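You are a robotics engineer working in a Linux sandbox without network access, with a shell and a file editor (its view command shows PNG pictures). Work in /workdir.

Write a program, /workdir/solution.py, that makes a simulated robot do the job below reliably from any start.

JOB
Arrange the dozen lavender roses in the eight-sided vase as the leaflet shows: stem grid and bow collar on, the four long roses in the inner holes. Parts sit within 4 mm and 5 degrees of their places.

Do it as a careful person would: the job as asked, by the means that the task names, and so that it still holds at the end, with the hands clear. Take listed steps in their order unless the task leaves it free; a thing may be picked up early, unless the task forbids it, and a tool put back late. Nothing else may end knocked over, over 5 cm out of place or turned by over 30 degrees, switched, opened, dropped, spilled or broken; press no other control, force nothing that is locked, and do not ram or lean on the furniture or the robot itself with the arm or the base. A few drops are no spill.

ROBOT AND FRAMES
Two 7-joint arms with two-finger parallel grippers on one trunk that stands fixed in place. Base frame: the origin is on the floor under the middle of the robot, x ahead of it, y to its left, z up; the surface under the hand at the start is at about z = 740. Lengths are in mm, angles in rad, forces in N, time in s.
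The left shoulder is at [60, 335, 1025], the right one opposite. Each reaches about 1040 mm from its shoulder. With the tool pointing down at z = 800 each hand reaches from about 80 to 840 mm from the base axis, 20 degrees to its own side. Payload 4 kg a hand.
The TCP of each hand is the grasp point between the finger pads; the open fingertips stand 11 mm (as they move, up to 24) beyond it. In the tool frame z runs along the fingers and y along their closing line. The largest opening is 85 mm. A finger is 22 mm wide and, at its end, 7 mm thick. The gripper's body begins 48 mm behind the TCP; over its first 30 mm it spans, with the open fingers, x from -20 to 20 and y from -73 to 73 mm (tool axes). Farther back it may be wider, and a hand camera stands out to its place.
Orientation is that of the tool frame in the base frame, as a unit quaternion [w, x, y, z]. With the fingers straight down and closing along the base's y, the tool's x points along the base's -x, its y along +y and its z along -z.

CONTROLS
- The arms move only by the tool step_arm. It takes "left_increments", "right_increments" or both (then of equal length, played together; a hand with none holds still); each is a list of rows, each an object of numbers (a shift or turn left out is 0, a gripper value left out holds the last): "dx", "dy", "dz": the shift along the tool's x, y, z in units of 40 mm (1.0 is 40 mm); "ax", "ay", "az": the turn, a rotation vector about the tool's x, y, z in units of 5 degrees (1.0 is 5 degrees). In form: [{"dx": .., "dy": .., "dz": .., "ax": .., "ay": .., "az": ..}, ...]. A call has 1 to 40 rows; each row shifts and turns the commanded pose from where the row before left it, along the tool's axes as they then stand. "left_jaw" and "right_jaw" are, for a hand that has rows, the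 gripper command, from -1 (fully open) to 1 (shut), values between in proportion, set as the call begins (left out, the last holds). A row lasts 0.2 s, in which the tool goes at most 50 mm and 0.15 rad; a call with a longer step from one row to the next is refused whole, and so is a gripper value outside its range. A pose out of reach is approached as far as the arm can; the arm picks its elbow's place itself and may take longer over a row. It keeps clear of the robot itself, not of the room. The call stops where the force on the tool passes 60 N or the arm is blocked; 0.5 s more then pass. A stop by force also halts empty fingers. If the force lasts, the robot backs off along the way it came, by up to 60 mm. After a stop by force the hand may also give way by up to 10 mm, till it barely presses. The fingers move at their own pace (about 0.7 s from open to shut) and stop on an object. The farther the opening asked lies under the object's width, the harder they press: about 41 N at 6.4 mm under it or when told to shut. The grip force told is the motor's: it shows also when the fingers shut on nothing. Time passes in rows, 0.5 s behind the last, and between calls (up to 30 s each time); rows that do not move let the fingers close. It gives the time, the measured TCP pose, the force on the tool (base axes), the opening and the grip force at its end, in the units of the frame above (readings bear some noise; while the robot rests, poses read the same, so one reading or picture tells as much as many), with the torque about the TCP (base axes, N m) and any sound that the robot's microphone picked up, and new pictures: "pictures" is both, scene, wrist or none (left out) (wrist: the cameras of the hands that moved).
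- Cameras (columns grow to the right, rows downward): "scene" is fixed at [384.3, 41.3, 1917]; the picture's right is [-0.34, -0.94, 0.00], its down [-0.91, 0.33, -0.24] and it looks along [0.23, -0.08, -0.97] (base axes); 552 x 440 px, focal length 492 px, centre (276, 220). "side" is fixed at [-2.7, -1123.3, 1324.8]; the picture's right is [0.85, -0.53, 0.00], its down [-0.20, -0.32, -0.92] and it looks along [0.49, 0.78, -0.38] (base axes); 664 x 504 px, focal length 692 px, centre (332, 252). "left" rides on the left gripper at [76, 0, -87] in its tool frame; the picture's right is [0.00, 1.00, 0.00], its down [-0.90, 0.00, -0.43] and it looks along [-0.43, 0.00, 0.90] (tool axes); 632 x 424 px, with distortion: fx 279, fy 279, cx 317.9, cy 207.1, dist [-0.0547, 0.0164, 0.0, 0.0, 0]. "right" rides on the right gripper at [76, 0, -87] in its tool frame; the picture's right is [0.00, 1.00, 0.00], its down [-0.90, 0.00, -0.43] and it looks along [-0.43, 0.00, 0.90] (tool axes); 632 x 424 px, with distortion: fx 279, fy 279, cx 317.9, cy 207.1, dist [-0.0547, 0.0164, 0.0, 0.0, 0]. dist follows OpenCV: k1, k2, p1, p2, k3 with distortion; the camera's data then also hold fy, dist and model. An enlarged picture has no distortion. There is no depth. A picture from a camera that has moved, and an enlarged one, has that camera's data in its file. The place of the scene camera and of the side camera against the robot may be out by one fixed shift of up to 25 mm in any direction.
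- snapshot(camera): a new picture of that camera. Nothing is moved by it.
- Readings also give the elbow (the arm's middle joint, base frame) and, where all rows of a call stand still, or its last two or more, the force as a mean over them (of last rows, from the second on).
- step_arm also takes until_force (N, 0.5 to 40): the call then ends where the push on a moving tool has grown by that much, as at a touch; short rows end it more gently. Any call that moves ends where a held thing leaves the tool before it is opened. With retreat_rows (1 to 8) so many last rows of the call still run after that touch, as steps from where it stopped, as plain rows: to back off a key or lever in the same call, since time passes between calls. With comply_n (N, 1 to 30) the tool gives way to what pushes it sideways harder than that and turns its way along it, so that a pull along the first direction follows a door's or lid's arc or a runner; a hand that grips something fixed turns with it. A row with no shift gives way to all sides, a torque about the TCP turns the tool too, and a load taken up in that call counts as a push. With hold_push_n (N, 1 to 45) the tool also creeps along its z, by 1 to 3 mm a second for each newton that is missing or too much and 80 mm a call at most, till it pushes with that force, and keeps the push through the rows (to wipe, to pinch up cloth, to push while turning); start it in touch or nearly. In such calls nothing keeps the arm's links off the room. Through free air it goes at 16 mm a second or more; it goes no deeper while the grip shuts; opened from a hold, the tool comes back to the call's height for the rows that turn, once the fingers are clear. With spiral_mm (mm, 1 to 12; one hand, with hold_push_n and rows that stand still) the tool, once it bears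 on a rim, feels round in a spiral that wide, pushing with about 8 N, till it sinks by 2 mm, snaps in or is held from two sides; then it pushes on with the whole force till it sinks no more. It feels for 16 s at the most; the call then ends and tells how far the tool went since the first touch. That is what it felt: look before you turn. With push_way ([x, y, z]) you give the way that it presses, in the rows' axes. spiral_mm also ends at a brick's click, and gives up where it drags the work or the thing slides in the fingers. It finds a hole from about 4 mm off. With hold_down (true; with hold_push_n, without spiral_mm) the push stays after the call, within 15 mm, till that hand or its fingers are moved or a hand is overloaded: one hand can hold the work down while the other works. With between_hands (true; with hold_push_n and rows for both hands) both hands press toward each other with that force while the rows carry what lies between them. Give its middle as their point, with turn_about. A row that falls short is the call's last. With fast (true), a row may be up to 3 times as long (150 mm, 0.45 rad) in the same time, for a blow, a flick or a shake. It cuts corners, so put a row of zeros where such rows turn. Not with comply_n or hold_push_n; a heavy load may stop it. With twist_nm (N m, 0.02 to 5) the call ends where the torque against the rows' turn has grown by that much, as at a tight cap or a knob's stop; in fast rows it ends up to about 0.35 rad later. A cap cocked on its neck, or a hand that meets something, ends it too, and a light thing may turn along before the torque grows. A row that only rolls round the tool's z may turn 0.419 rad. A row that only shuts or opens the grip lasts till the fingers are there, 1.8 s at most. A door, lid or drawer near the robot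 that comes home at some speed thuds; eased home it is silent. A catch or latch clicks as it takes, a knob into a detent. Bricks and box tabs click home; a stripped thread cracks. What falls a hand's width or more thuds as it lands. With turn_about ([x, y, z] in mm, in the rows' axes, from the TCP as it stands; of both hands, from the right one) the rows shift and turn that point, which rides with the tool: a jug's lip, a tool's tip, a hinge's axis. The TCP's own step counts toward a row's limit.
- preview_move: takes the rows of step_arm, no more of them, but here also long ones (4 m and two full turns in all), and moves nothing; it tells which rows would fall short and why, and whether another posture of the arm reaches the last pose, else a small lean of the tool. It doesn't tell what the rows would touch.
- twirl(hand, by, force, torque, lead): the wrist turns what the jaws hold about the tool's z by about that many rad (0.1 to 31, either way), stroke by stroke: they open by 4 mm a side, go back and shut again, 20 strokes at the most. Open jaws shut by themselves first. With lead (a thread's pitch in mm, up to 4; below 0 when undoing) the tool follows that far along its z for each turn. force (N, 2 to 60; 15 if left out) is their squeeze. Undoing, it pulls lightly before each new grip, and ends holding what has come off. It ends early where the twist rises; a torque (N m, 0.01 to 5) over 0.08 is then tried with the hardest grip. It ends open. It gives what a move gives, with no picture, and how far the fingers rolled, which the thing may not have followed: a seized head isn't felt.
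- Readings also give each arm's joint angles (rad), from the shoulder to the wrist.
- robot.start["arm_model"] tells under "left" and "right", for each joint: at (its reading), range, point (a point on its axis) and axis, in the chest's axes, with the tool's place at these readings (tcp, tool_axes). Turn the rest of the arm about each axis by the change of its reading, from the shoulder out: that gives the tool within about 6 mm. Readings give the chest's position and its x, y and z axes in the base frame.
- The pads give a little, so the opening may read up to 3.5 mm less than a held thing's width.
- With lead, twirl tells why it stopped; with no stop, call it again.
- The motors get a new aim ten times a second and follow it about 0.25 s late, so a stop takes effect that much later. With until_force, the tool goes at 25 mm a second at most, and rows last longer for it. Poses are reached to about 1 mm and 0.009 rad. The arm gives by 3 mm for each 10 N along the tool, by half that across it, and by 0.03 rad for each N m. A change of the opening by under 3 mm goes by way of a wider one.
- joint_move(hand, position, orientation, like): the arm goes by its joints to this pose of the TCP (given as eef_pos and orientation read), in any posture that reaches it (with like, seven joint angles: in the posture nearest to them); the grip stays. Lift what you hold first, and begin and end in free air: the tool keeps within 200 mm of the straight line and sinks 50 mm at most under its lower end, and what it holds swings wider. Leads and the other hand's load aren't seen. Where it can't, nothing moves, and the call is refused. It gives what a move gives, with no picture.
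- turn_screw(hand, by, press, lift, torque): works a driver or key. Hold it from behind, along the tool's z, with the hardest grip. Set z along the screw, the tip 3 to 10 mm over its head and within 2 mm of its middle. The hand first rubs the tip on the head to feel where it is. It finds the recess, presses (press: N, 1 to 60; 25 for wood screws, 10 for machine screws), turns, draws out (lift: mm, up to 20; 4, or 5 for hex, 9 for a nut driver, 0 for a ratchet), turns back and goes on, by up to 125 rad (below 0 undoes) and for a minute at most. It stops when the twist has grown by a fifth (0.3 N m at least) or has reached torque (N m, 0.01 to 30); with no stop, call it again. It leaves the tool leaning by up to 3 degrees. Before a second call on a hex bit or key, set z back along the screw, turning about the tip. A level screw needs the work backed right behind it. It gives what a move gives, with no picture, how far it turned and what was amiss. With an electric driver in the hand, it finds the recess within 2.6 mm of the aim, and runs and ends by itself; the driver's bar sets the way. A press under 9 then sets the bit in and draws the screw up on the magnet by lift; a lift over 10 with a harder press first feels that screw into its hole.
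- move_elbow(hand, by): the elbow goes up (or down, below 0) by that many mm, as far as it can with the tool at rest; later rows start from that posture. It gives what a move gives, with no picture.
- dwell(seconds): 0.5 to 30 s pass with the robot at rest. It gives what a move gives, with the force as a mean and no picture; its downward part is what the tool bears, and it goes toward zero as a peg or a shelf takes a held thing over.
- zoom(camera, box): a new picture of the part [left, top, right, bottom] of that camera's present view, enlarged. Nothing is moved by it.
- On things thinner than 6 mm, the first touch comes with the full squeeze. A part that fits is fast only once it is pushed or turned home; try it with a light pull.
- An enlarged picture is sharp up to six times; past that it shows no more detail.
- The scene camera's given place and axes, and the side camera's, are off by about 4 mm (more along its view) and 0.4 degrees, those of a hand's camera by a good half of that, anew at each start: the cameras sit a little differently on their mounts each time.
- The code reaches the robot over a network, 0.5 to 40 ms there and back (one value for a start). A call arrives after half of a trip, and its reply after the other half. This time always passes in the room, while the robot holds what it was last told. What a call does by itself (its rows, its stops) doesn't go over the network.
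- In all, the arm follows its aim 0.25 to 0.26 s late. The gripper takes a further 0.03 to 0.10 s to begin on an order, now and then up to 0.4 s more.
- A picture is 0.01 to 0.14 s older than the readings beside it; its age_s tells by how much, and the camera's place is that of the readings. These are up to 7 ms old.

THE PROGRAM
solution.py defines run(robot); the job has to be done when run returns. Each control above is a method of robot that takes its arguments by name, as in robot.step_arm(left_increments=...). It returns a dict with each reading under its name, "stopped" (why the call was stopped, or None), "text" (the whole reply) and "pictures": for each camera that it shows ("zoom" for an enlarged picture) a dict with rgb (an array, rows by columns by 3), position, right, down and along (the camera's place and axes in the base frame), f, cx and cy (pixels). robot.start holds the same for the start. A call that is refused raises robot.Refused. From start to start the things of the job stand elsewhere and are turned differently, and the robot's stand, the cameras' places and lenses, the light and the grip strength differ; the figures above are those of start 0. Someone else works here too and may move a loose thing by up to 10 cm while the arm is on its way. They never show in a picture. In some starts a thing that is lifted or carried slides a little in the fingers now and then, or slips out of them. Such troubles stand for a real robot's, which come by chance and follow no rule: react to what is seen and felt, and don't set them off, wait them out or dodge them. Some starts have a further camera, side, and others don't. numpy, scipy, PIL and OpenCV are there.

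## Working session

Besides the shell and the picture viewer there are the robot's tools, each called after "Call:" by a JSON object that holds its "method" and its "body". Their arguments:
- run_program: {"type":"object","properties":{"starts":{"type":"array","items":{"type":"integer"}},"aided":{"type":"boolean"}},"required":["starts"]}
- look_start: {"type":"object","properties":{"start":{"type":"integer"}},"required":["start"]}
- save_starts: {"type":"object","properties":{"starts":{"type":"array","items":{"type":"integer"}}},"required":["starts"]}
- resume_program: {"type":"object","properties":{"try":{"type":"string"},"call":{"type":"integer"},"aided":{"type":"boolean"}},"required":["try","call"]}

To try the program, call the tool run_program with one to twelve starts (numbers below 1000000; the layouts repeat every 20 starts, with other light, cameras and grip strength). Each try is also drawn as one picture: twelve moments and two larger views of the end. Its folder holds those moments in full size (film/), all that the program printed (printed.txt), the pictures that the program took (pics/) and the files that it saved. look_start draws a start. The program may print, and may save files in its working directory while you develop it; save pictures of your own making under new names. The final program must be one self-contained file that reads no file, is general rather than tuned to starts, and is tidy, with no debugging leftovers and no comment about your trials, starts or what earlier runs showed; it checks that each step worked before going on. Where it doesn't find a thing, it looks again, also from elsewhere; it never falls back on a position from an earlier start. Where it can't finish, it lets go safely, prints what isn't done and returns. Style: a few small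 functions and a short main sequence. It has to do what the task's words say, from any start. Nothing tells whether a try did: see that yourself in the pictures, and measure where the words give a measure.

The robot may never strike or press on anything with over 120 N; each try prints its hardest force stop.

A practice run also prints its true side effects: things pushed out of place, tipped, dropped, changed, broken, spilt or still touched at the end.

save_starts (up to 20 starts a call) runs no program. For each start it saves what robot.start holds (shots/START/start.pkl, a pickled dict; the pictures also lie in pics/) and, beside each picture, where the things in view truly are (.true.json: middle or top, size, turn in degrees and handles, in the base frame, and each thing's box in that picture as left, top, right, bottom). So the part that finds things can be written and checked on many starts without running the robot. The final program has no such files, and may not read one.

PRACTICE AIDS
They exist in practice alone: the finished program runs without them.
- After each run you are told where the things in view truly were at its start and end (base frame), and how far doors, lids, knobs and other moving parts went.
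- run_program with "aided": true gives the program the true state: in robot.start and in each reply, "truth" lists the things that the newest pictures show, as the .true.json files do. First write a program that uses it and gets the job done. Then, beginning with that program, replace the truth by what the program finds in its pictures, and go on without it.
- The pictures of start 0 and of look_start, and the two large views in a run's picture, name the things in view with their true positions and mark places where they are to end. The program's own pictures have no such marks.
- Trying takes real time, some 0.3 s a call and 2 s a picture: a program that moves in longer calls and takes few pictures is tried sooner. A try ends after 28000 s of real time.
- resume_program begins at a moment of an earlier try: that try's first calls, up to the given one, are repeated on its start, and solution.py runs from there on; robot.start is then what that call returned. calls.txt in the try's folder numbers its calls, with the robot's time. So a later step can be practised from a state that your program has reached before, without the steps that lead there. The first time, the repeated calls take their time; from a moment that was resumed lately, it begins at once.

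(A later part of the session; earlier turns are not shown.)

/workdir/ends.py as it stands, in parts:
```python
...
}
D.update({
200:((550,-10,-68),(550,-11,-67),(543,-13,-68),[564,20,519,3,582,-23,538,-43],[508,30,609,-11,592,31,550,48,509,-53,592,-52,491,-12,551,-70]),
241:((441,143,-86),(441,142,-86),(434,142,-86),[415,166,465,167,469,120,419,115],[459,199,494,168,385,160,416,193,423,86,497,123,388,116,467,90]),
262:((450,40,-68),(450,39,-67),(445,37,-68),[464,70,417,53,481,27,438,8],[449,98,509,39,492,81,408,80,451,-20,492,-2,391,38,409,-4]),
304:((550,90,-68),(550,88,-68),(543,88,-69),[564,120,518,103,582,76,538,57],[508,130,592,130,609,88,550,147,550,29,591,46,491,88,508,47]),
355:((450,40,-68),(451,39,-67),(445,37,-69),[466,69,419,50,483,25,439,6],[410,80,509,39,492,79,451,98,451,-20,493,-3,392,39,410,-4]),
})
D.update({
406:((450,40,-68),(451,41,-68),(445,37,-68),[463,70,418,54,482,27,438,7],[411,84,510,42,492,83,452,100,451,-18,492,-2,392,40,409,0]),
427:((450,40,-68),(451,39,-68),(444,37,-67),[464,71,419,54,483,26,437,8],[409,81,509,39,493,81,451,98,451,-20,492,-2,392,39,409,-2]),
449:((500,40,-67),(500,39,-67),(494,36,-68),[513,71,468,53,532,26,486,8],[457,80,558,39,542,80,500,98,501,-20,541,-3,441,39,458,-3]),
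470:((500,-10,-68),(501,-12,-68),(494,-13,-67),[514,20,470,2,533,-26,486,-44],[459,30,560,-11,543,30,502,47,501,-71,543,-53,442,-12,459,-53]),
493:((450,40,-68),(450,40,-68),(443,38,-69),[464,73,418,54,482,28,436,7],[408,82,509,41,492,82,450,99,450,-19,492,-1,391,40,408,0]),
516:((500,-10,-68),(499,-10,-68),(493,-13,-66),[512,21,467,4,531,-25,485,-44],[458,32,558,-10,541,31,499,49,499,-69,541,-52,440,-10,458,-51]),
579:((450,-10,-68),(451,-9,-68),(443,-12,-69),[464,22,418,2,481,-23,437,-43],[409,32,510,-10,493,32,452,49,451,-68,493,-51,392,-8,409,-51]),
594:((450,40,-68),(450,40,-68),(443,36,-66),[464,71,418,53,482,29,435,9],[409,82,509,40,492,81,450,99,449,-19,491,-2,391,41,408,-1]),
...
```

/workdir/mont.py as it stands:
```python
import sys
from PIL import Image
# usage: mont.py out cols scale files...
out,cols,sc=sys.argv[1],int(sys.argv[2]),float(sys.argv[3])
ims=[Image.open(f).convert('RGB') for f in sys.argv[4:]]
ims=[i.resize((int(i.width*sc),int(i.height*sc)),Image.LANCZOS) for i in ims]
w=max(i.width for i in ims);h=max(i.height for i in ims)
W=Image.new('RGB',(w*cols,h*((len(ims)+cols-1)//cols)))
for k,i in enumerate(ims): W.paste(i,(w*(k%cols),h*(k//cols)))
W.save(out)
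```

Call:
{"method": "run_program", "body": {"starts": [700,721,742,763,784,805,826,847,868,889,910,931]}}

```text
start 700: the program ran to its end; ended at 1136 s after 606 calls; force stops 0; side effects: none; picture: runs/040_start700/film.png
truly, at the start (base frame, mm): eight-sided vase middle [550.0, -10.0, 840.0], turned -68.0 degrees; stem grid middle [391.0, -12.0, 774.0], turned -70.0 degrees; bow collar middle [730.0, -10.0, 755.0], turned 90.0 degrees; long lavender rose middle [696.0, 362.0, 754.0], turned 180.0 degrees; long lavender rose middle [696.0, 273.0, 754.0], turned 180.0 degrees; long lavender rose middle [696.0, -293.0, 754.0], turned 180.0 degrees; long lavender rose middle [695.0, -382.0, 754.0], turned 180.0 degrees; short lavender rose middle [574.0, 318.0, 754.0], turned 0.0 degrees; short lavender rose middle [574.0, 228.0, 754.0], turned 0.0 degrees; short lavender rose middle [574.0, 168.0, 754.0], turned 0.0 degrees; short lavender rose middle [574.0, 108.0, 754.0], turned 0.0 degrees; short lavender rose middle [574.0, -128.0, 754.0], turned 0.0 degrees; short lavender rose middle [574.0, -188.0, 754.0], turned 0.0 degrees; short lavender rose middle [574.0, -248.0, 754.0], turned 0.0 degrees; short lavender rose middle [574.0, -338.0, 754.0], turned 0.0 degrees; folded baby t-shirt middle [563.0, -558.0, 775.0], turned -90.0 degrees
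truly, at the end (base frame, mm): eight-sided vase middle [550.0, -10.0, 840.0], turned -68.0 degrees; stem grid middle [551.0, -11.0, 938.0], turned -67.0 degrees; bow collar middle [546.0, -14.0, 933.0], turned -66.0 degrees; long lavender rose middle [566.0, 21.0, 1109.0], turned -101.0 degrees; long lavender rose middle [521.0, 3.0, 1109.0], turned -80.0 degrees; long lavender rose middle [583.0, -25.0, 1109.0], turned 93.0 degrees; long lavender rose middle [538.0, -44.0, 1109.0], turned 77.0 degrees; short lavender rose middle [509.0, 30.0, 1007.0], turned -86.0 degrees; short lavender rose middle [610.0, -11.0, 1007.0], turned -97.0 degrees; short lavender rose middle [593.0, 31.0, 1007.0], turned -99.0 degrees; short lavender rose middle [551.0, 48.0, 1007.0], turned -65.0 degrees; short lavender rose middle [552.0, -70.0, 1007.0], turned 66.0 degrees; short lavender rose middle [593.0, -52.0, 1007.0], turned 93.0 degrees; short lavender rose middle [492.0, -12.0, 1007.0], turned 83.0 degrees; short lavender rose middle [510.0, -53.0, 1007.0], turned 84.0 degrees; folded baby t-shirt middle [563.0, -558.0, 775.0], turned -90.0 degrees
fit collar: the left arm finds no clear way
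fit collar: the left arm finds no clear way

start 721: the program ran to its end; ended at 1193 s after 635 calls; force stops 0; side effects: none; picture: runs/040_start721/film.png
truly, at the start (base frame, mm): eight-sided vase middle [441.0, 143.0, 840.0], turned -86.0 degrees; stem grid middle [292.0, 140.0, 774.0], turned -68.0 degrees; bow collar middle [630.0, 140.0, 755.0], turned 90.0 degrees; long lavender rose middle [596.0, 512.0, 754.0], turned 180.0 degrees; long lavender rose middle [596.0, 423.0, 754.0], turned 180.0 degrees; long lavender rose middle [596.0, -143.0, 754.0], turned 180.0 degrees; long lavender rose middle [596.0, -232.0, 754.0], turned 180.0 degrees; short lavender rose middle [474.0, 468.0, 754.0], turned 0.0 degrees; short lavender rose middle [474.0, 378.0, 754.0], turned 0.0 degrees; short lavender rose middle [474.0, 318.0, 754.0], turned 0.0 degrees; short lavender rose middle [474.0, 258.0, 754.0], turned 0.0 degrees; short lavender rose middle [474.0, 22.0, 754.0], turned 0.0 degrees; short lavender rose middle [474.0, -38.0, 754.0], turned 0.0 degrees; short lavender rose middle [474.0, -98.0, 754.0], turned 0.0 degrees; short lavender rose middle [474.0, -188.0, 754.0], turned 0.0 degrees
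truly, at the end (base frame, mm): eight-sided vase middle [441.0, 143.0, 840.0], turned -86.0 degrees; stem grid middle [442.0, 144.0, 938.0], turned -86.0 degrees; bow collar middle [436.0, 144.0, 933.0], turned -86.0 degrees; long lavender rose middle [417.0, 167.0, 1109.0], turned -74.0 degrees; long lavender rose middle [465.0, 168.0, 1109.0], turned -91.0 degrees; long lavender rose middle [468.0, 121.0, 1109.0], turned 110.0 degrees; long lavender rose middle [419.0, 117.0, 1109.0], turned 72.0 degrees; short lavender rose middle [461.0, 200.0, 1007.0], turned -85.0 degrees; short lavender rose middle [495.0, 169.0, 1007.0], turned -96.0 degrees; short lavender rose middle [386.0, 163.0, 1007.0], turned -88.0 degrees; short lavender rose middle [415.0, 197.0, 1007.0], turned -53.0 degrees; short lavender rose middle [424.0, 88.0, 1007.0], turned 70.0 degrees; short lavender rose middle [498.0, 127.0, 1007.0], turned 113.0 degrees; short lavender rose middle [388.0, 119.0, 1007.0], turned 101.0 degrees; short lavender rose middle [468.0, 92.0, 1007.0], turned 101.0 degrees; folded baby t-shirt middle [463.0, -408.0, 775.0], turned -90.0 degrees

start 742: the program ran to its end; ended at 1128 s after 608 calls; force stops 0; side effects: none; picture: runs/040_start742/film.png
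truly, at the start (base frame, mm): eight-sided vase middle [450.0, 40.0, 840.0], turned -68.0 degrees; stem grid middle [292.0, 40.0, 774.0], turned -68.0 degrees; bow collar middle [630.0, 40.0, 755.0], turned 90.0 degrees; long lavender rose middle [596.0, 412.0, 754.0], turned 180.0 degrees; long lavender rose middle [596.0, 323.0, 754.0], turned 180.0 degrees; long lavender rose middle [596.0, -243.0, 754.0], turned 180.0 degrees; long lavender rose middle [595.0, -332.0, 754.0], turned 180.0 degrees; short lavender rose middle [474.0, 368.0, 754.0], turned 0.0 degrees; short lavender rose middle [474.0, 278.0, 754.0], turned 0.0 degrees; short lavender rose middle [474.0, 218.0, 754.0], turned 0.0 degrees; short lavender rose middle [474.0, 158.0, 754.0], turned 0.0 degrees; short lavender rose middle [474.0, -78.0, 754.0], turned 0.0 degrees; short lavender rose middle [474.0, -138.0, 754.0], turned 0.0 degrees; short lavender rose middle [474.0, -198.0, 754.0], turned 0.0 degrees; short lavender rose middle [474.0, -288.0, 754.0], turned 0.0 degrees
truly, at the end (base frame, mm): eight-sided vase middle [450.0, 40.0, 840.0], turned -68.0 degrees; stem grid middle [451.0, 40.0, 938.0], turned -113.0 degrees; bow collar middle [444.0, 44.0, 933.0], turned -110.0 degrees; long lavender rose middle [437.0, 72.0, 1109.0], turned -80.0 degrees; long lavender rose middle [482.0, 52.0, 1109.0], turned -103.0 degrees; long lavender rose middle [419.0, 25.0, 1109.0], turned 90.0 degrees; long lavender rose middle [463.0, 8.0, 1109.0], turned 108.0 degrees; short lavender rose middle [410.0, 82.0, 1007.0], turned -93.0 degrees; short lavender rose middle [510.0, 41.0, 1007.0], turned -104.0 degrees; short lavender rose middle [493.0, 81.0, 1007.0], turned -100.0 degrees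; short lavender rose middle [452.0, 99.0, 1007.0], turned -69.0 degrees; short lavender rose middle [451.0, -19.0, 1007.0], turned 68.0 degrees; short lavender rose middle [492.0, -2.0, 1007.0], turned 108.0 degrees; short lavender rose middle [392.0, 39.0, 1007.0], turned 90.0 degrees; short lavender rose middle [408.0, -1.0, 1007.0], turned 91.0 degrees; folded baby t-shirt middle [463.0, -508.0, 775.0], turned -90.0 degrees
fit grid: stopped (left hand): the held thing left the tool; the commanded pose is now the measured one

start 763: the program ran to its end; ended at 1077 s after 574 calls; force stops 0; side effects: none; picture: runs/040_start763/film.png
truly, at the start (base frame, mm): eight-sided vase middle [500.0, 90.0, 840.0], turned -68.0 degrees; stem grid middle [340.0, 88.0, 774.0], turned -71.0 degrees; bow collar middle [680.0, 90.0, 755.0], turned 90.0 degrees; long lavender rose middle [646.0, 462.0, 754.0], turned 180.0 degrees; long lavender rose middle [646.0, 373.0, 754.0], turned 180.0 degrees; long lavender rose middle [646.0, -193.0, 754.0], turned 180.0 degrees; long lavender rose middle [646.0, -282.0, 754.0], turned 180.0 degrees; short lavender rose middle [524.0, 418.0, 754.0], turned 0.0 degrees; short lavender rose middle [524.0, 328.0, 754.0], turned 0.0 degrees; short lavender rose middle [524.0, 268.0, 754.0], turned 0.0 degrees; short lavender rose middle [524.0, 208.0, 754.0], turned 0.0 degrees; short lavender rose middle [524.0, -28.0, 754.0], turned 0.0 degrees; short lavender rose middle [524.0, -88.0, 754.0], turned 0.0 degrees; short lavender rose middle [524.0, -148.0, 754.0], turned 0.0 degrees; short lavender rose middle [524.0, -238.0, 754.0], turned 0.0 degrees
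truly, at the end (base frame, mm): eight-sided vase middle [500.0, 90.0, 840.0], turned -68.0 degrees; stem grid middle [501.0, 89.0, 938.0], turned -68.0 degrees; bow collar middle [494.0, 86.0, 933.0], turned -66.0 degrees; long lavender rose middle [515.0, 119.0, 1109.0], turned -93.0 degrees; long lavender rose middle [469.0, 103.0, 1109.0], turned -76.0 degrees; long lavender rose middle [533.0, 76.0, 1109.0], turned 104.0 degrees; long lavender rose middle [488.0, 57.0, 1109.0], turned 75.0 degrees; short lavender rose middle [459.0, 130.0, 1007.0], turned -81.0 degrees; short lavender rose middle [560.0, 89.0, 1007.0], turned -100.0 degrees; short lavender rose middle [543.0, 130.0, 1007.0], turned -97.0 degrees; short lavender rose middle [502.0, 148.0, 1007.0], turned -65.0 degrees; short lavender rose middle [502.0, 30.0, 1007.0], turned 65.0 degrees; short lavender rose middle [543.0, 47.0, 1007.0], turned 103.0 degrees; short lavender rose middle [442.0, 89.0, 1007.0], turned 75.0 degrees; short lavender rose middle [460.0, 47.0, 1007.0], turned 92.0 degrees; folded baby t-shirt middle [513.0, -458.0, 775.0], turned -90.0 degrees
fit collar: the left arm finds no clear way

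start 784: the program ran to its end; ended at 1126 s after 594 calls; force stops 0; side effects: none; picture: runs/040_start784/film.png
truly, at the start (base frame, mm): eight-sided vase middle [550.0, 90.0, 840.0], turned -68.0 degrees; stem grid middle [392.0, 90.0, 774.0], turned -68.0 degrees; bow collar middle [730.0, 90.0, 755.0], turned 90.0 degrees; long lavender rose middle [696.0, 462.0, 754.0], turned 180.0 degrees; long lavender rose middle [696.0, 373.0, 754.0], turned 180.0 degrees; long lavender rose middle [696.0, -193.0, 754.0], turned 180.0 degrees; long lavender rose middle [696.0, -282.0, 754.0], turned 180.0 degrees; short lavender rose middle [574.0, 418.0, 754.0], turned 0.0 degrees; short lavender rose middle [574.0, 328.0, 754.0], turned 0.0 degrees; short lavender rose middle [574.0, 268.0, 754.0], turned 0.0 degrees; short lavender rose middle [574.0, 208.0, 754.0], turned 0.0 degrees; short lavender rose middle [574.0, -28.0, 754.0], turned 0.0 degrees; short lavender rose middle [574.0, -88.0, 754.0], turned 0.0 degrees; short lavender rose middle [574.0, -148.0, 754.0], turned 0.0 degrees; short lavender rose middle [574.0, -238.0, 754.0], turned 0.0 degrees
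truly, at the end (base frame, mm): eight-sided vase middle [550.0, 90.0, 840.0], turned -68.0 degrees; stem grid middle [550.0, 89.0, 938.0], turned -68.0 degrees; bow collar middle [544.0, 88.0, 933.0], turned -67.0 degrees; long lavender rose middle [563.0, 120.0, 1109.0], turned -77.0 degrees; long lavender rose middle [517.0, 103.0, 1109.0], turned -75.0 degrees; long lavender rose middle [582.0, 74.0, 1109.0], turned 99.0 degrees; long lavender rose middle [536.0, 56.0, 1109.0], turned 78.0 degrees; short lavender rose middle [508.0, 131.0, 1007.0], turned -76.0 degrees; short lavender rose middle [609.0, 88.0, 1007.0], turned -92.0 degrees; short lavender rose middle [591.0, 132.0, 1007.0], turned -90.0 degrees; short lavender rose middle [550.0, 148.0, 1007.0], turned -66.0 degrees; short lavender rose middle [550.0, 31.0, 1007.0], turned 66.0 degrees; short lavender rose middle [592.0, 48.0, 1007.0], turned 99.0 degrees; short lavender rose middle [491.0, 91.0, 1007.0], turned 78.0 degrees; short lavender rose middle [508.0, 47.0, 1007.0], turned 88.0 degrees; folded baby t-shirt middle [563.0, -458.0, 775.0], turned -90.0 degrees
fit grid: the stem grid has turned in the fingers

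start 805: the program ran to its end; ended at 1256 s after 681 calls; force stops 0; side effects: none; picture: runs/040_start805/film.png
truly, at the start (base frame, mm): eight-sided vase middle [450.0, 40.0, 840.0], turned -68.0 degrees; stem grid middle [292.0, 40.0, 774.0], turned -68.0 degrees; bow collar middle [630.0, 40.0, 755.0], turned 90.0 degrees; long lavender rose middle [596.0, 412.0, 754.0], turned 180.0 degrees; long lavender rose middle [596.0, 323.0, 754.0], turned 180.0 degrees; long lavender rose middle [596.0, -243.0, 754.0], turned 180.0 degrees; long lavender rose middle [595.0, -332.0, 754.0], turned 180.0 degrees; short lavender rose middle [474.0, 368.0, 754.0], turned 0.0 degrees; short lavender rose middle [474.0, 278.0, 754.0], turned 0.0 degrees; short lavender rose middle [474.0, 218.0, 754.0], turned 0.0 degrees; short lavender rose middle [474.0, 158.0, 754.0], turned 0.0 degrees; short lavender rose middle [474.0, -78.0, 754.0], turned 0.0 degrees; short lavender rose middle [474.0, -138.0, 754.0], turned 0.0 degrees; short lavender rose middle [474.0, -198.0, 754.0], turned 0.0 degrees; short lavender rose middle [474.0, -288.0, 754.0], turned 0.0 degrees
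truly, at the end (base frame, mm): eight-sided vase middle [450.0, 40.0, 840.0], turned -68.0 degrees; stem grid middle [450.0, 41.0, 938.0], turned -67.0 degrees; bow collar middle [444.0, 37.0, 933.0], turned -68.0 degrees; long lavender rose middle [462.0, 71.0, 1109.0], turned -101.0 degrees; long lavender rose middle [417.0, 53.0, 1109.0], turned -87.0 degrees; long lavender rose middle [483.0, 27.0, 1109.0], turned 109.0 degrees; long lavender rose middle [437.0, 8.0, 1109.0], turned 87.0 degrees; short lavender rose middle [409.0, 83.0, 1007.0], turned -92.0 degrees; short lavender rose middle [509.0, 41.0, 1007.0], turned -108.0 degrees; short lavender rose middle [491.0, 83.0, 1007.0], turned -100.0 degrees; short lavender rose middle [450.0, 100.0, 1007.0], turned -66.0 degrees; short lavender rose middle [450.0, -18.0, 1007.0], turned 67.0 degrees; short lavender rose middle [391.0, 39.0, 1007.0], turned 83.0 degrees; short lavender rose middle [492.0, -2.0, 1007.0], turned 108.0 degrees; short lavender rose middle [410.0, -2.0, 1007.0], turned 94.0 degrees; folded baby t-shirt middle [463.0, -508.0, 775.0], turned -90.0 degrees
fit grid: the left arm finds no clear way
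fit collar: the bow collar has turned in the fingers
fit collar: the bow collar has turned in the fingers
plant rose: the rose sat badly in the fingers
plant rose: the stem did not go down its hole

start 826: the program ran to its end; ended at 1298 s after 713 calls; force stops 0; side effects: none; picture: runs/040_start826/film.png
truly, at the start (base frame, mm): eight-sided vase middle [450.0, 40.0, 840.0], turned -68.0 degrees; stem grid middle [292.0, 40.0, 774.0], turned -68.0 degrees; bow collar middle [630.0, 40.0, 755.0], turned 90.0 degrees; long lavender rose middle [596.0, 412.0, 754.0], turned 180.0 degrees; long lavender rose middle [596.0, 323.0, 754.0], turned 180.0 degrees; long lavender rose middle [596.0, -243.0, 754.0], turned 180.0 degrees; long lavender rose middle [595.0, -332.0, 754.0], turned 180.0 degrees; short lavender rose middle [474.0, 368.0, 754.0], turned 0.0 degrees; short lavender rose middle [474.0, 278.0, 754.0], turned 0.0 degrees; short lavender rose middle [474.0, 218.0, 754.0], turned 0.0 degrees; short lavender rose middle [474.0, 158.0, 754.0], turned 0.0 degrees; short lavender rose middle [474.0, -78.0, 754.0], turned 0.0 degrees; short lavender rose middle [474.0, -138.0, 754.0], turned 0.0 degrees; short lavender rose middle [474.0, -198.0, 754.0], turned 0.0 degrees; short lavender rose middle [474.0, -288.0, 754.0], turned 0.0 degrees
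truly, at the end (base frame, mm): eight-sided vase middle [450.0, 40.0, 840.0], turned -68.0 degrees; stem grid middle [450.0, 40.0, 938.0], turned -67.0 degrees; bow collar middle [444.0, 38.0, 933.0], turned -68.0 degrees; long lavender rose middle [464.0, 71.0, 1109.0], turned -100.0 degrees; long lavender rose middle [420.0, 52.0, 1109.0], turned -89.0 degrees; long lavender rose middle [481.0, 27.0, 1109.0], turned 108.0 degrees; long lavender rose middle [437.0, 6.0, 1109.0], turned 86.0 degrees; short lavender rose middle [409.0, 81.0, 1007.0], turned -92.0 degrees; short lavender rose middle [509.0, 40.0, 1007.0], turned -107.0 degrees; short lavender rose middle [492.0, 82.0, 1007.0], turned -100.0 degrees; short lavender rose middle [450.0, 99.0, 1007.0], turned -66.0 degrees; short lavender rose middle [451.0, -18.0, 1008.0], turned 66.0 degrees; short lavender rose middle [391.0, 40.0, 1007.0], turned 85.0 degrees; short lavender rose middle [493.0, -1.0, 1007.0], turned 107.0 degrees; short lavender rose middle [409.0, -3.0, 1007.0], turned 90.0 degrees; folded baby t-shirt middle [463.0, -508.0, 775.0], turned -90.0 degrees
plant rose: the left arm finds no clear way
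plant rose: the rose sat badly in the fingers
plant rose: the rose sat badly in the fingers
plant rose: the right arm finds no clear way

start 847: the program ran to its end; ended at 1217 s after 637 calls; force stops 0; side effects: none; picture: runs/040_start847/film.png
truly, at the start (base frame, mm): eight-sided vase middle [450.0, 40.0, 840.0], turned -68.0 degrees; stem grid middle [292.0, 40.0, 774.0], turned -68.0 degrees; bow collar middle [630.0, 40.0, 755.0], turned 90.0 degrees; long lavender rose middle [596.0, 412.0, 754.0], turned 180.0 degrees; long lavender rose middle [596.0, 323.0, 754.0], turned 180.0 degrees; long lavender rose middle [596.0, -243.0, 754.0], turned 180.0 degrees; long lavender rose middle [595.0, -332.0, 754.0], turned 180.0 degrees; short lavender rose middle [474.0, 368.0, 754.0], turned 0.0 degrees; short lavender rose middle [474.0, 278.0, 754.0], turned 0.0 degrees; short lavender rose middle [474.0, 218.0, 754.0], turned 0.0 degrees; short lavender rose middle [474.0, 158.0, 754.0], turned 0.0 degrees; short lavender rose middle [474.0, -78.0, 754.0], turned 0.0 degrees; short lavender rose middle [474.0, -138.0, 754.0], turned 0.0 degrees; short lavender rose middle [474.0, -198.0, 754.0], turned 0.0 degrees; short lavender rose middle [474.0, -288.0, 754.0], turned 0.0 degrees
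truly, at the end (base frame, mm): eight-sided vase middle [450.0, 40.0, 840.0], turned -67.0 degrees; stem grid middle [450.0, 39.0, 938.0], turned -66.0 degrees; bow collar middle [442.0, 39.0, 933.0], turned -67.0 degrees; long lavender rose middle [464.0, 72.0, 1109.0], turned -101.0 degrees; long lavender rose middle [417.0, 52.0, 1109.0], turned -87.0 degrees; long lavender rose middle [482.0, 27.0, 1109.0], turned 107.0 degrees; long lavender rose middle [437.0, 6.0, 1109.0], turned 86.0 degrees; short lavender rose middle [407.0, 80.0, 1007.0], turned 133.0 degrees; short lavender rose middle [509.0, 40.0, 1007.0], turned -108.0 degrees; short lavender rose middle [491.0, 82.0, 1007.0], turned -101.0 degrees; short lavender rose middle [449.0, 98.0, 1007.0], turned -65.0 degrees; short lavender rose middle [451.0, -20.0, 1007.0], turned 66.0 degrees; short lavender rose middle [493.0, -2.0, 1007.0], turned 105.0 degrees; short lavender rose middle [391.0, 37.0, 1007.0], turned 87.0 degrees; short lavender rose middle [410.0, -4.0, 1007.0], turned 93.0 degrees; folded baby t-shirt middle [463.0, -508.0, 775.0], turned -90.0 degrees
fit grid: the stem grid has turned in the fingers
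plant rose: the stem did not go down its hole
plant rose: the rose slipped out
plant rose: stopped (left hand): the held thing left the tool; the commanded pose is now the measured one

start 868: the program ran to its end; ended at 1038 s after 568 calls; force stops 0; side effects: none; picture: runs/040_start868/film.png
truly, at the start (base frame, mm): eight-sided vase middle [450.0, 90.0, 840.0], turned -68.0 degrees; stem grid middle [282.0, 90.0, 774.0], turned -69.0 degrees; bow collar middle [630.0, 90.0, 755.0], turned 90.0 degrees; long lavender rose middle [596.0, 462.0, 754.0], turned 180.0 degrees; long lavender rose middle [596.0, 373.0, 754.0], turned 180.0 degrees; long lavender rose middle [596.0, -193.0, 754.0], turned 180.0 degrees; long lavender rose middle [596.0, -282.0, 754.0], turned 180.0 degrees; short lavender rose middle [474.0, 418.0, 754.0], turned 0.0 degrees; short lavender rose middle [474.0, 328.0, 754.0], turned 0.0 degrees; short lavender rose middle [474.0, 268.0, 754.0], turned 0.0 degrees; short lavender rose middle [474.0, 208.0, 754.0], turned 0.0 degrees; short lavender rose middle [474.0, -28.0, 754.0], turned 0.0 degrees; short lavender rose middle [474.0, -88.0, 754.0], turned 0.0 degrees; short lavender rose middle [474.0, -148.0, 754.0], turned 0.0 degrees; short lavender rose middle [474.0, -238.0, 754.0], turned 0.0 degrees
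truly, at the end (base frame, mm): eight-sided vase middle [450.0, 90.0, 840.0], turned -68.0 degrees; stem grid middle [449.0, 91.0, 938.0], turned -68.0 degrees; bow collar middle [443.0, 86.0, 933.0], turned -66.0 degrees; long lavender rose middle [461.0, 122.0, 1109.0], turned -97.0 degrees; long lavender rose middle [417.0, 105.0, 1109.0], turned -90.0 degrees; long lavender rose middle [481.0, 77.0, 1109.0], turned 107.0 degrees; long lavender rose middle [436.0, 59.0, 1109.0], turned 86.0 degrees; short lavender rose middle [407.0, 132.0, 1007.0], turned -89.0 degrees; short lavender rose middle [507.0, 91.0, 1007.0], turned -109.0 degrees; short lavender rose middle [490.0, 131.0, 1007.0], turned -93.0 degrees; short lavender rose middle [450.0, 150.0, 1007.0], turned -69.0 degrees; short lavender rose middle [449.0, 32.0, 1007.0], turned 66.0 degrees; short lavender rose middle [490.0, 48.0, 1007.0], turned 107.0 degrees; short lavender rose middle [390.0, 91.0, 1007.0], turned 83.0 degrees; short lavender rose middle [408.0, 48.0, 1007.0], turned 95.0 degrees; folded baby t-shirt middle [463.0, -458.0, 775.0], turned -90.0 degrees
plant rose: the left arm finds no clear way

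start 889: the program ran to its end; ended at 1176 s after 642 calls; force stops 0; side effects: none; picture: runs/040_start889/film.png
truly, at the start (base frame, mm): eight-sided vase middle [500.0, 40.0, 840.0], turned -68.0 degrees; stem grid middle [342.0, 40.0, 774.0], turned -68.0 degrees; bow collar middle [680.0, 40.0, 755.0], turned 90.0 degrees; long lavender rose middle [646.0, 412.0, 754.0], turned 180.0 degrees; long lavender rose middle [646.0, 323.0, 754.0], turned 180.0 degrees; long lavender rose middle [646.0, -243.0, 754.0], turned 180.0 degrees; long lavender rose middle [645.0, -332.0, 754.0], turned 180.0 degrees; short lavender rose middle [524.0, 368.0, 754.0], turned 0.0 degrees; short lavender rose middle [524.0, 278.0, 754.0], turned 0.0 degrees; short lavender rose middle [524.0, 218.0, 754.0], turned 0.0 degrees; short lavender rose middle [524.0, 158.0, 754.0], turned 0.0 degrees; short lavender rose middle [524.0, -78.0, 754.0], turned 0.0 degrees; short lavender rose middle [524.0, -138.0, 754.0], turned 0.0 degrees; short lavender rose middle [524.0, -198.0, 754.0], turned 0.0 degrees; short lavender rose middle [524.0, -288.0, 754.0], turned 0.0 degrees
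truly, at the end (base frame, mm): eight-sided vase middle [500.0, 40.0, 840.0], turned -68.0 degrees; stem grid middle [501.0, 40.0, 938.0], turned -67.0 degrees; bow collar middle [495.0, 38.0, 933.0], turned -68.0 degrees; long lavender rose middle [515.0, 71.0, 1109.0], turned -100.0 degrees; long lavender rose middle [470.0, 52.0, 1109.0], turned -83.0 degrees; long lavender rose middle [533.0, 26.0, 1109.0], turned 102.0 degrees; long lavender rose middle [488.0, 7.0, 1109.0], turned 78.0 degrees; short lavender rose middle [460.0, 82.0, 1007.0], turned -88.0 degrees; short lavender rose middle [560.0, 40.0, 1007.0], turned -99.0 degrees; short lavender rose middle [544.0, 81.0, 1007.0], turned -96.0 degrees; short lavender rose middle [502.0, 99.0, 1007.0], turned -67.0 degrees; short lavender rose middle [502.0, -19.0, 1007.0], turned 68.0 degrees; short lavender rose middle [544.0, -1.0, 1007.0], turned 99.0 degrees; short lavender rose middle [442.0, 41.0, 1007.0], turned 84.0 degrees; short lavender rose middle [460.0, -2.0, 1007.0], turned 89.0 degrees; folded baby t-shirt middle [513.0, -508.0, 775.0], turned -90.0 degrees
fit grid: the stem grid has turned in the fingers
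fit collar: the left arm finds no clear way

start 910: the program ran to its end; ended at 1231 s after 651 calls; force stops 0; side effects: none; picture: runs/040_start910/film.png
truly, at the start (base frame, mm): eight-sided vase middle [500.0, -10.0, 840.0], turned -68.0 degrees; stem grid middle [342.0, -10.0, 774.0], turned -68.0 degrees; bow collar middle [680.0, -10.0, 755.0], turned 90.0 degrees; long lavender rose middle [646.0, 362.0, 754.0], turned 180.0 degrees; long lavender rose middle [646.0, 273.0, 754.0], turned 180.0 degrees; long lavender rose middle [646.0, -293.0, 754.0], turned 180.0 degrees; long lavender rose middle [645.0, -382.0, 754.0], turned 180.0 degrees; short lavender rose middle [524.0, 318.0, 754.0], turned 0.0 degrees; short lavender rose middle [524.0, 228.0, 754.0], turned 0.0 degrees; short lavender rose middle [524.0, 168.0, 754.0], turned 0.0 degrees; short lavender rose middle [524.0, 108.0, 754.0], turned 0.0 degrees; short lavender rose middle [524.0, -128.0, 754.0], turned 0.0 degrees; short lavender rose middle [524.0, -188.0, 754.0], turned 0.0 degrees; short lavender rose middle [524.0, -248.0, 754.0], turned 0.0 degrees; short lavender rose middle [524.0, -338.0, 754.0], turned 0.0 degrees
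truly, at the end (base frame, mm): eight-sided vase middle [500.0, -10.0, 840.0], turned -68.0 degrees; stem grid middle [500.0, -11.0, 938.0], turned -67.0 degrees; bow collar middle [495.0, -14.0, 933.0], turned -66.0 degrees; long lavender rose middle [514.0, 20.0, 1109.0], turned -105.0 degrees; long lavender rose middle [469.0, 3.0, 1109.0], turned -82.0 degrees; long lavender rose middle [532.0, -24.0, 1109.0], turned 101.0 degrees; long lavender rose middle [487.0, -44.0, 1109.0], turned 74.0 degrees; short lavender rose middle [458.0, 31.0, 1007.0], turned -90.0 degrees; short lavender rose middle [559.0, -11.0, 1007.0], turned -104.0 degrees; short lavender rose middle [542.0, 31.0, 1007.0], turned -100.0 degrees; short lavender rose middle [500.0, 49.0, 1007.0], turned -65.0 degrees; short lavender rose middle [501.0, -70.0, 1007.0], turned 67.0 degrees; short lavender rose middle [543.0, -52.0, 1007.0], turned 97.0 degrees; short lavender rose middle [441.0, -12.0, 1007.0], turned 85.0 degrees; short lavender rose middle [459.0, -53.0, 1007.0], turned 89.0 degrees; folded baby t-shirt middle [513.0, -558.0, 775.0], turned -90.0 degrees
fit collar: the left arm finds no clear way
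plant rose: the rose sat badly in the fingers
plant rose: the rose sat badly in the fingers

start 931: the program ran to its end; ended at 1057 s after 565 calls; force stops 0; side effects: none; picture: runs/040_start931/film.png
truly, at the start (base frame, mm): eight-sided vase middle [455.0, 40.0, 840.0], turned -79.0 degrees; stem grid middle [292.0, 40.0, 774.0], turned -68.0 degrees; bow collar middle [630.0, 40.0, 755.0], turned 90.0 degrees; long lavender rose middle [596.0, 412.0, 754.0], turned 180.0 degrees; long lavender rose middle [596.0, 323.0, 754.0], turned 180.0 degrees; long lavender rose middle [596.0, -243.0, 754.0], turned 180.0 degrees; long lavender rose middle [595.0, -332.0, 754.0], turned 180.0 degrees; short lavender rose middle [474.0, 368.0, 754.0], turned 0.0 degrees; short lavender rose middle [474.0, 278.0, 754.0], turned 0.0 degrees; short lavender rose middle [474.0, 218.0, 754.0], turned 0.0 degrees; short lavender rose middle [474.0, 158.0, 754.0], turned 0.0 degrees; short lavender rose middle [474.0, -78.0, 754.0], turned 0.0 degrees; short lavender rose middle [474.0, -138.0, 754.0], turned 0.0 degrees; short lavender rose middle [474.0, -198.0, 754.0], turned 0.0 degrees; short lavender rose middle [474.0, -288.0, 754.0], turned 0.0 degrees
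truly, at the end (base frame, mm): eight-sided vase middle [455.0, 40.0, 840.0], turned -79.0 degrees; stem grid middle [455.0, 39.0, 938.0], turned -79.0 degrees; bow collar middle [449.0, 37.0, 933.0], turned -77.0 degrees; long lavender rose middle [427.0, 59.0, 1109.0], turned -76.0 degrees; long lavender rose middle [475.0, 65.0, 1109.0], turned -101.0 degrees; long lavender rose middle [484.0, 20.0, 1109.0], turned 104.0 degrees; long lavender rose middle [438.0, 10.0, 1109.0], turned 82.0 degrees; short lavender rose middle [467.0, 97.0, 1007.0], turned -82.0 degrees; short lavender rose middle [505.0, 71.0, 1007.0], turned -100.0 degrees; short lavender rose middle [398.0, 50.0, 1007.0], turned -91.0 degrees; short lavender rose middle [423.0, 86.0, 1008.0], turned -59.0 degrees; short lavender rose middle [444.0, -19.0, 1007.0], turned 60.0 degrees; short lavender rose middle [406.0, 6.0, 1007.0], turned 91.0 degrees; short lavender rose middle [513.0, 27.0, 1007.0], turned 107.0 degrees; short lavender rose middle [487.0, -11.0, 1007.0], turned 104.0 degrees; folded baby t-shirt middle [463.0, -508.0, 775.0], turned -90.0 degrees
```

```bash
cd /workdir && python3 - <<'EOF'
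new='''D.update({
700:((550,-10,-68),(551,-11,-67),(546,-14,-66),[(566,21),(521,3),(583,-25),(538,-44)],[(509,30),(610,-11),(593,31),(551,48),(552,-70),(593,-52),(492,-12),(510,-53)]),
721:((441,143,-86),(442,144,-86),(436,144,-86),[(417,167),(465,168),(468,121),(419,117)],[(461,200),(495,169),(386,163),(415,197),(424,88),(498,127),(388,119),(468,92)]),
742:((450,40,-113),(451,40,-113),(444,44,-110),[(437,72),(482,52),(419,25),(463,8)],[(410,82),(510,41),(493,81),(452,99),(451,-19),(492,-2),(392,39),(408,-1)]),
763:((500,90,-68),(501,89,-68),(494,86,-66),[(515,119),(469,103),(533,76),(488,57)],[(459,130),(560,89),(543,130),(502,148),(502,30),(543,47),(442,89),(460,47)]),
784:((550,90,-68),(550,89,-68),(544,88,-67),[(563,120),(517,103),(582,74),(536,56)],[(508,131),(609,88),(591,132),(550,148),(550,31),(592,48),(491,91),(508,47)]),
805:((450,40,-68),(450,41,-67),(444,37,-68),[(462,71),(417,53),(483,27),(437,8)],[(409,83),(509,41),(491,83),(450,100),(450,-18),(391,39),(492,-2),(410,-2)]),
826:((450,40,-68),(450,40,-67),(444,38,-68),[(464,71),(420,52),(481,27),(437,6)],[(409,81),(509,40),(492,82),(450,99),(451,-18),(391,40),(493,-1),(409,-3)]),
847:((450,40,-67),(450,39,-66),(442,39,-67),[(464,72),(417,52),(482,27),(437,6)],[(407,80),(509,40),(491,82),(449,98),(451,-20),(493,-2),(391,37),(410,-4)]),
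868:((450,90,-68),(449,91,-68),(443,86,-66),[(461,122),(417,105),(481,77),(436,59)],[(407,132),(507,91),(490,131),(450,150),(449,32),(490,48),(390,91),(408,48)]),
889:((500,40,-68),(501,40,-67),(495,38,-68),[(515,71),(470,52),(533,26),(488,7)],[(460,82),(560,40),(544,81),(502,99),(502,-19),(544,-1),(442,41),(460,-2)]),
910:((500,-10,-68),(500,-11,-67),(495,-14,-66),[(514,20),(469,3),(532,-24),(487,-44)],[(458,31),(559,-11),(542,31),(500,49),(501,-70),(543,-52),(441,-12),(459,-53)]),
931:((455,40,-79),(455,39,-79),(449,37,-77),[(427,59),(475,65),(484,20),(438,10)],[(467,97),(505,71),(398,50),(423,86),(444,-19),(406,6),(513,27),(487,-11)]),
})
#MORE'''
s=open('ends.py').read(); open('ends.py','w').write(s.replace('#MORE',new,1))
EOF
sed -n '/#MORE/,$p' ends.py; python3 ends.py 700
```

```text
#MORE
for k,v in D.items():
    if len(sys.argv)<2 or k>=int(sys.argv[1]): report(str(k),mk(*v))Traceback (most recent call last):
  File "/workdir/ends.py", line 44, in <module>
    if len(sys.argv)<2 or k>=int(sys.argv[1]): report(str(k),mk(*v))
                                               ~~~~~~^^^^^^^^^^^^^^^
  File "/workdir/dev_end.py", line 14, in report
    z=rel(t,90+off); k=round(np.degrees(np.angle(z))/per); out[k%4 if L else 4+k%8]=abs(z*np.exp(-1j*np.radians(k*per))-r)
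  File "/workdir/dev_end.py", line 10, in <lambda>
    rel=lambda t,a:complex(t[1]-v[1],t[2]-v[2])*np.exp(-1j*np.radians(yaw+a))
                           ~~~~^~~~~
TypeError: unsupported operand type(s) for -: 'tuple' and 'int'
```

View /workdir/runs/040_start742/film.png

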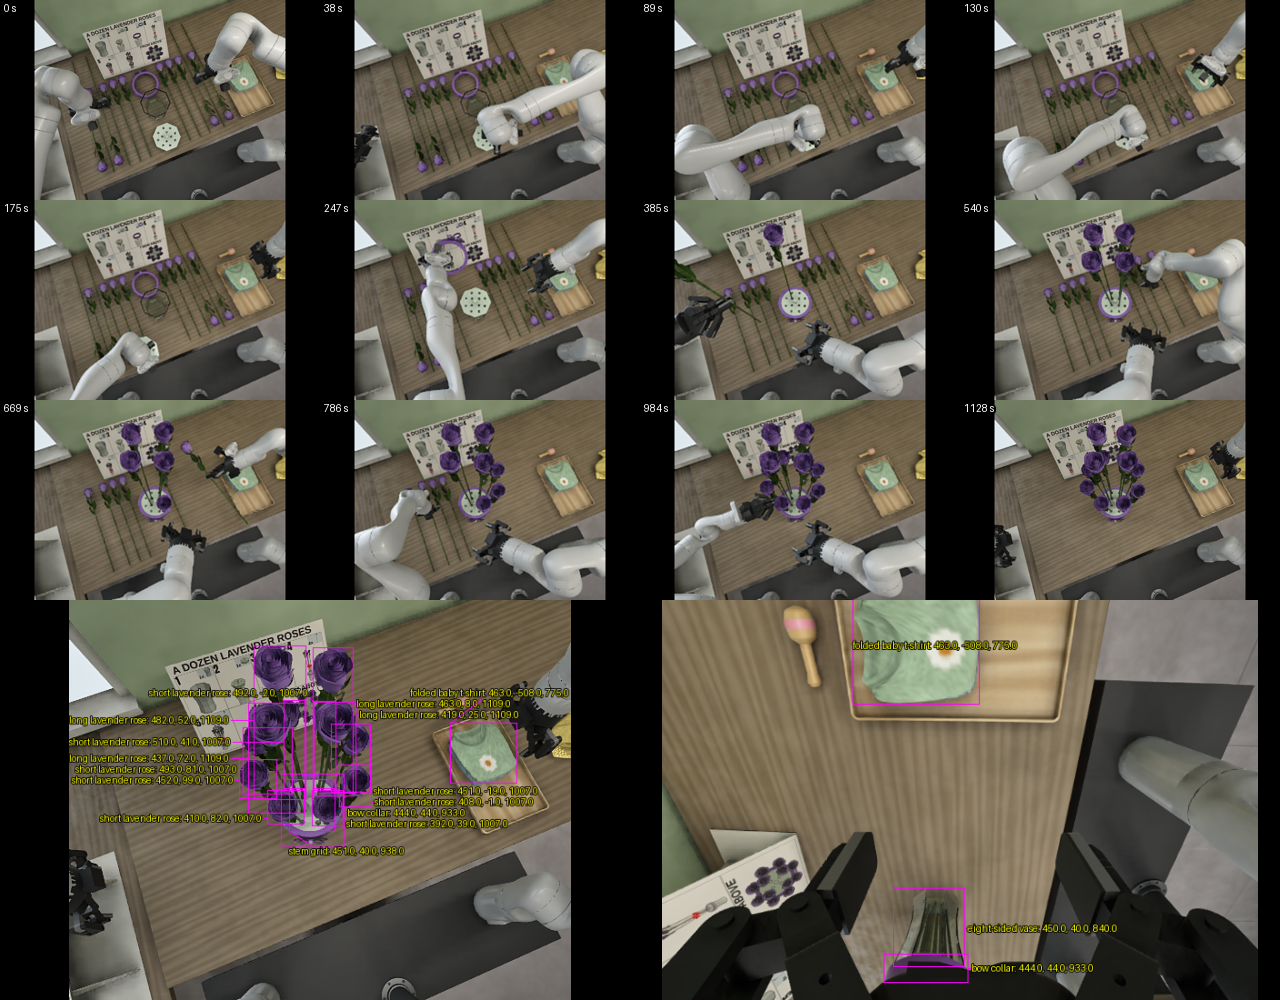

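```bash
cd /workdir && head -8 ends.py | cut -c1-260; cat dev_end.py; sed -i 's/report(str(k),mk(\*v))/report(str(k),mk(*v[:3],*[list(__import__("numpy").ravel(x)) for x in v[3:]]))/' ends.py; python3 ends.py 700
```

```text
from dev_end import *
D={
105:((448,91,-69),(449,90,-69),(443,89,-69),[464,124,416,108,483,75,433,59],[492,131,508,88,408,133,451,149,490,48,390,92,406,49,448,31]),
120:((550,-10,-67),(551,-12,-67),(545,-13,-65),[566,21,518,1,584,-25,540,-45],[508,30,610,-11,592,31,550,48,551,-71,593,-53,492,-12,509,-54]),
143:((500,90,-68),(500,89,-68),(493,87,-65),[515,121,467,100,531,74,487,58],[458,130,559,88,542,130,500,148,500,30,542,47,441,89,458,48]),
168:((450,90,-68),(451,90,-70),(444,86,-69),[467,122,418,107,484,72,434,55],[411,134,510,87,495,129,455,149,449,31,490,46,392,93,407,50]),
192:((450,-10,-68),(451,-12,-68),(444,-15,-66),[465,22,418,4,483,-26,436,-45],[409,30,510,-11,493,29,452,47,451,-71,493,-53,392,-11,408,-53]),
}
"""deviation of every part's middle from its place, in the vase's frame"""
import sys,re,glob,numpy as np
def things(d):
    t=[l for l in open(d+'/printed.txt') if l.startswith('END')]
    return [(n.strip(),*map(float,v)) for n,*v in re.findall(r'(eight|stem |bow c|long |short)\((-?\d+),(-?\d+),(-?\d+) y(-?\d+) t(\d+)',t[0])] if t else []
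def mk(v,g,c,L,S): return [('eight',*v[:2],840,v[2],0),('stem',*g[:2],938,g[2],0),('bow c',*c[:2],933,c[2],0)]+[('long',*p,1109,0,0) for p in zip(L[::2],L[1::2])]+[('short',*p,1007,0,0) for p in zip(S[::2],S[1::2])]
def report(name,T):
    one=lambda n:[t for t in T if t[0]==n][0]
    v,g,c=one('eight'),one('stem'),one('bow c'); yaw=-67.5 if v[4] in(-67,-68) else v[4]; out={}
    rel=lambda t,a:complex(t[1]-v[1],t[2]-v[2])*np.exp(-1j*np.radians(yaw+a))
    for t in T:
        if t[0] in('long','short') and t[3]>900:
            L=t[0]=='long'; per,off,r=(90,45,33.8) if L else (45,22.5,57.9)
            z=rel(t,90+off); k=round(np.degrees(np.angle(z))/per); out[k%4 if L else 4+k%8]=abs(z*np.exp(-1j*np.radians(k*per))-r)
    print(name.ljust(12),'grid %.1f %+.1fdeg  collar %.1f %+.1fdeg '%(abs(rel(g,0)),g[4]-yaw,abs(rel(c,0)+6.5j),c[4]-yaw),'long',*['%.1f'%out[k] for k in sorted(out) if k<4],' short',*['%.1f'%out[k] for k in sorted(out) if k>3])
if __name__=='__main__':
    for d in sorted(glob.glob('runs/%s*'%(sys.argv+['0'])[1])):
        T=things(d)
        if sum(t[3]>1000 for t in T)>3 and T[0][0]=='eight': report(d[5:],T)
700          grid 1.4 +0.5deg  collar 2.5 +1.5deg  long 3.1 2.2 2.9 2.7  short 2.1 1.0 0.9 2.0 2.3 2.9 2.3 2.3
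721          grid 1.4 +0.0deg  collar 2.1 +0.0deg  long 1.9 2.4 0.5 1.5  short 2.2 2.7 2.2 1.6 2.2 1.4 1.4 3.2
742          grid 1.0 +0.0deg  collar 1.5 +3.0deg  long 0.9 0.7 2.4 0.7  short 2.6 1.8 1.9 0.9 1.5 0.8 1.9 1.6
763          grid 1.4 -0.5deg  collar 1.5 +1.5deg  long 3.0 0.2 2.0 2.1  short 2.3 2.0 0.9 1.0 2.3 2.9 2.9 2.3
784          grid 1.0 -0.5deg  collar 0.5 +0.5deg  long 1.2 1.8 3.0 3.2  short 1.1 0.1 1.1 1.5 2.3 1.1 1.5 2.3
805          grid 1.0 +0.5deg  collar 0.5 -0.5deg  long 1.0 1.8 0.8 1.8  short 2.1 2.1 2.1 1.5 1.4 0.1 1.5 1.5
826          grid 0.0 +0.5deg  collar 0.5 -0.5deg  long 1.1 1.5 2.8 0.2  short 1.5 1.1 0.1 1.1 2.1 1.0 2.1 1.1
847          grid 1.0 +1.5deg  collar 2.5 +0.5deg  long 1.3 2.0 2.8 0.8  short 1.1 1.0 2.3 3.2 3.2 2.3 2.3 1.1
868          grid 1.4 -0.5deg  collar 1.8 +1.5deg  long 2.1 2.7 1.1 0.2  short 0.9 2.1 2.3 2.3 1.5 1.0 1.4 1.3
889          grid 1.0 +0.5deg  collar 1.1 -0.5deg  long 2.1 1.5 2.0 2.1  short 3.1 2.3 1.4 1.0 1.4 2.3 3.1 2.1
910          grid 1.0 +0.5deg  collar 1.8 +1.5deg  long 1.6 0.2 2.8 1.3  short 1.1 1.1 1.1 2.3 2.1 2.3 2.3 1.5
931          grid 1.0 +0.0deg  collar 1.8 +2.0deg  long 3.2 0.1 2.7 1.5  short 2.0 0.5 2.3 1.6 2.2 2.3 2.7 1.9
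```

```bash
cd /workdir; cat > t44.py <<'EOF'
import glob,os,sys
out=[]
for d in sorted(glob.glob(f'runs/{sys.argv[1]}_*')):
    calls=[l.split() for l in open(d+'/calls.txt') if l[0].isdigit()]
    pics=[p for k,p in sorted((int(os.path.basename(p).split('_')[0]),p) for p in glob.glob(d+'/pics/*.png'))]
    idx=[i for i,c in enumerate(calls) if c[3] in('zoom','snapshot')]; P=dict(zip(idx,pics[len(pics)-len(idx):]))
    n=[c[3] for c in calls]
    for i in range(len(n)-4):
        if n[i:i+2]==['zoom','zoom'] and n[i+2:i+4]!=['step_arm','zoom']: print(d,calls[i],P[i+1],file=sys.stderr); out.append(P[i+1])
print(*out)
EOF
python3 mont.py /tmp/m.png 3 0.7 $(python3 t44.py 040)
```

```text
runs/040_start805 ['310', '580.5', 's', 'zoom'] runs/040_start805/pics/352_zoom.png
runs/040_start826 ['147', '280.7', 's', 'zoom'] runs/040_start826/pics/178_zoom.png
runs/040_start826 ['277', '505.4', 's', 'zoom'] runs/040_start826/pics/318_zoom.png
runs/040_start826 ['327', '604.2', 's', 'zoom'] runs/040_start826/pics/372_zoom.png
runs/040_start868 ['151', '291.6', 's', 'zoom'] runs/040_start868/pics/183_zoom.png
runs/040_start910 ['272', '503.5', 's', 'zoom'] runs/040_start910/pics/315_zoom.png
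runs/040_start910 ['319', '603.9', 's', 'zoom'] runs/040_start910/pics/365_zoom.png
```

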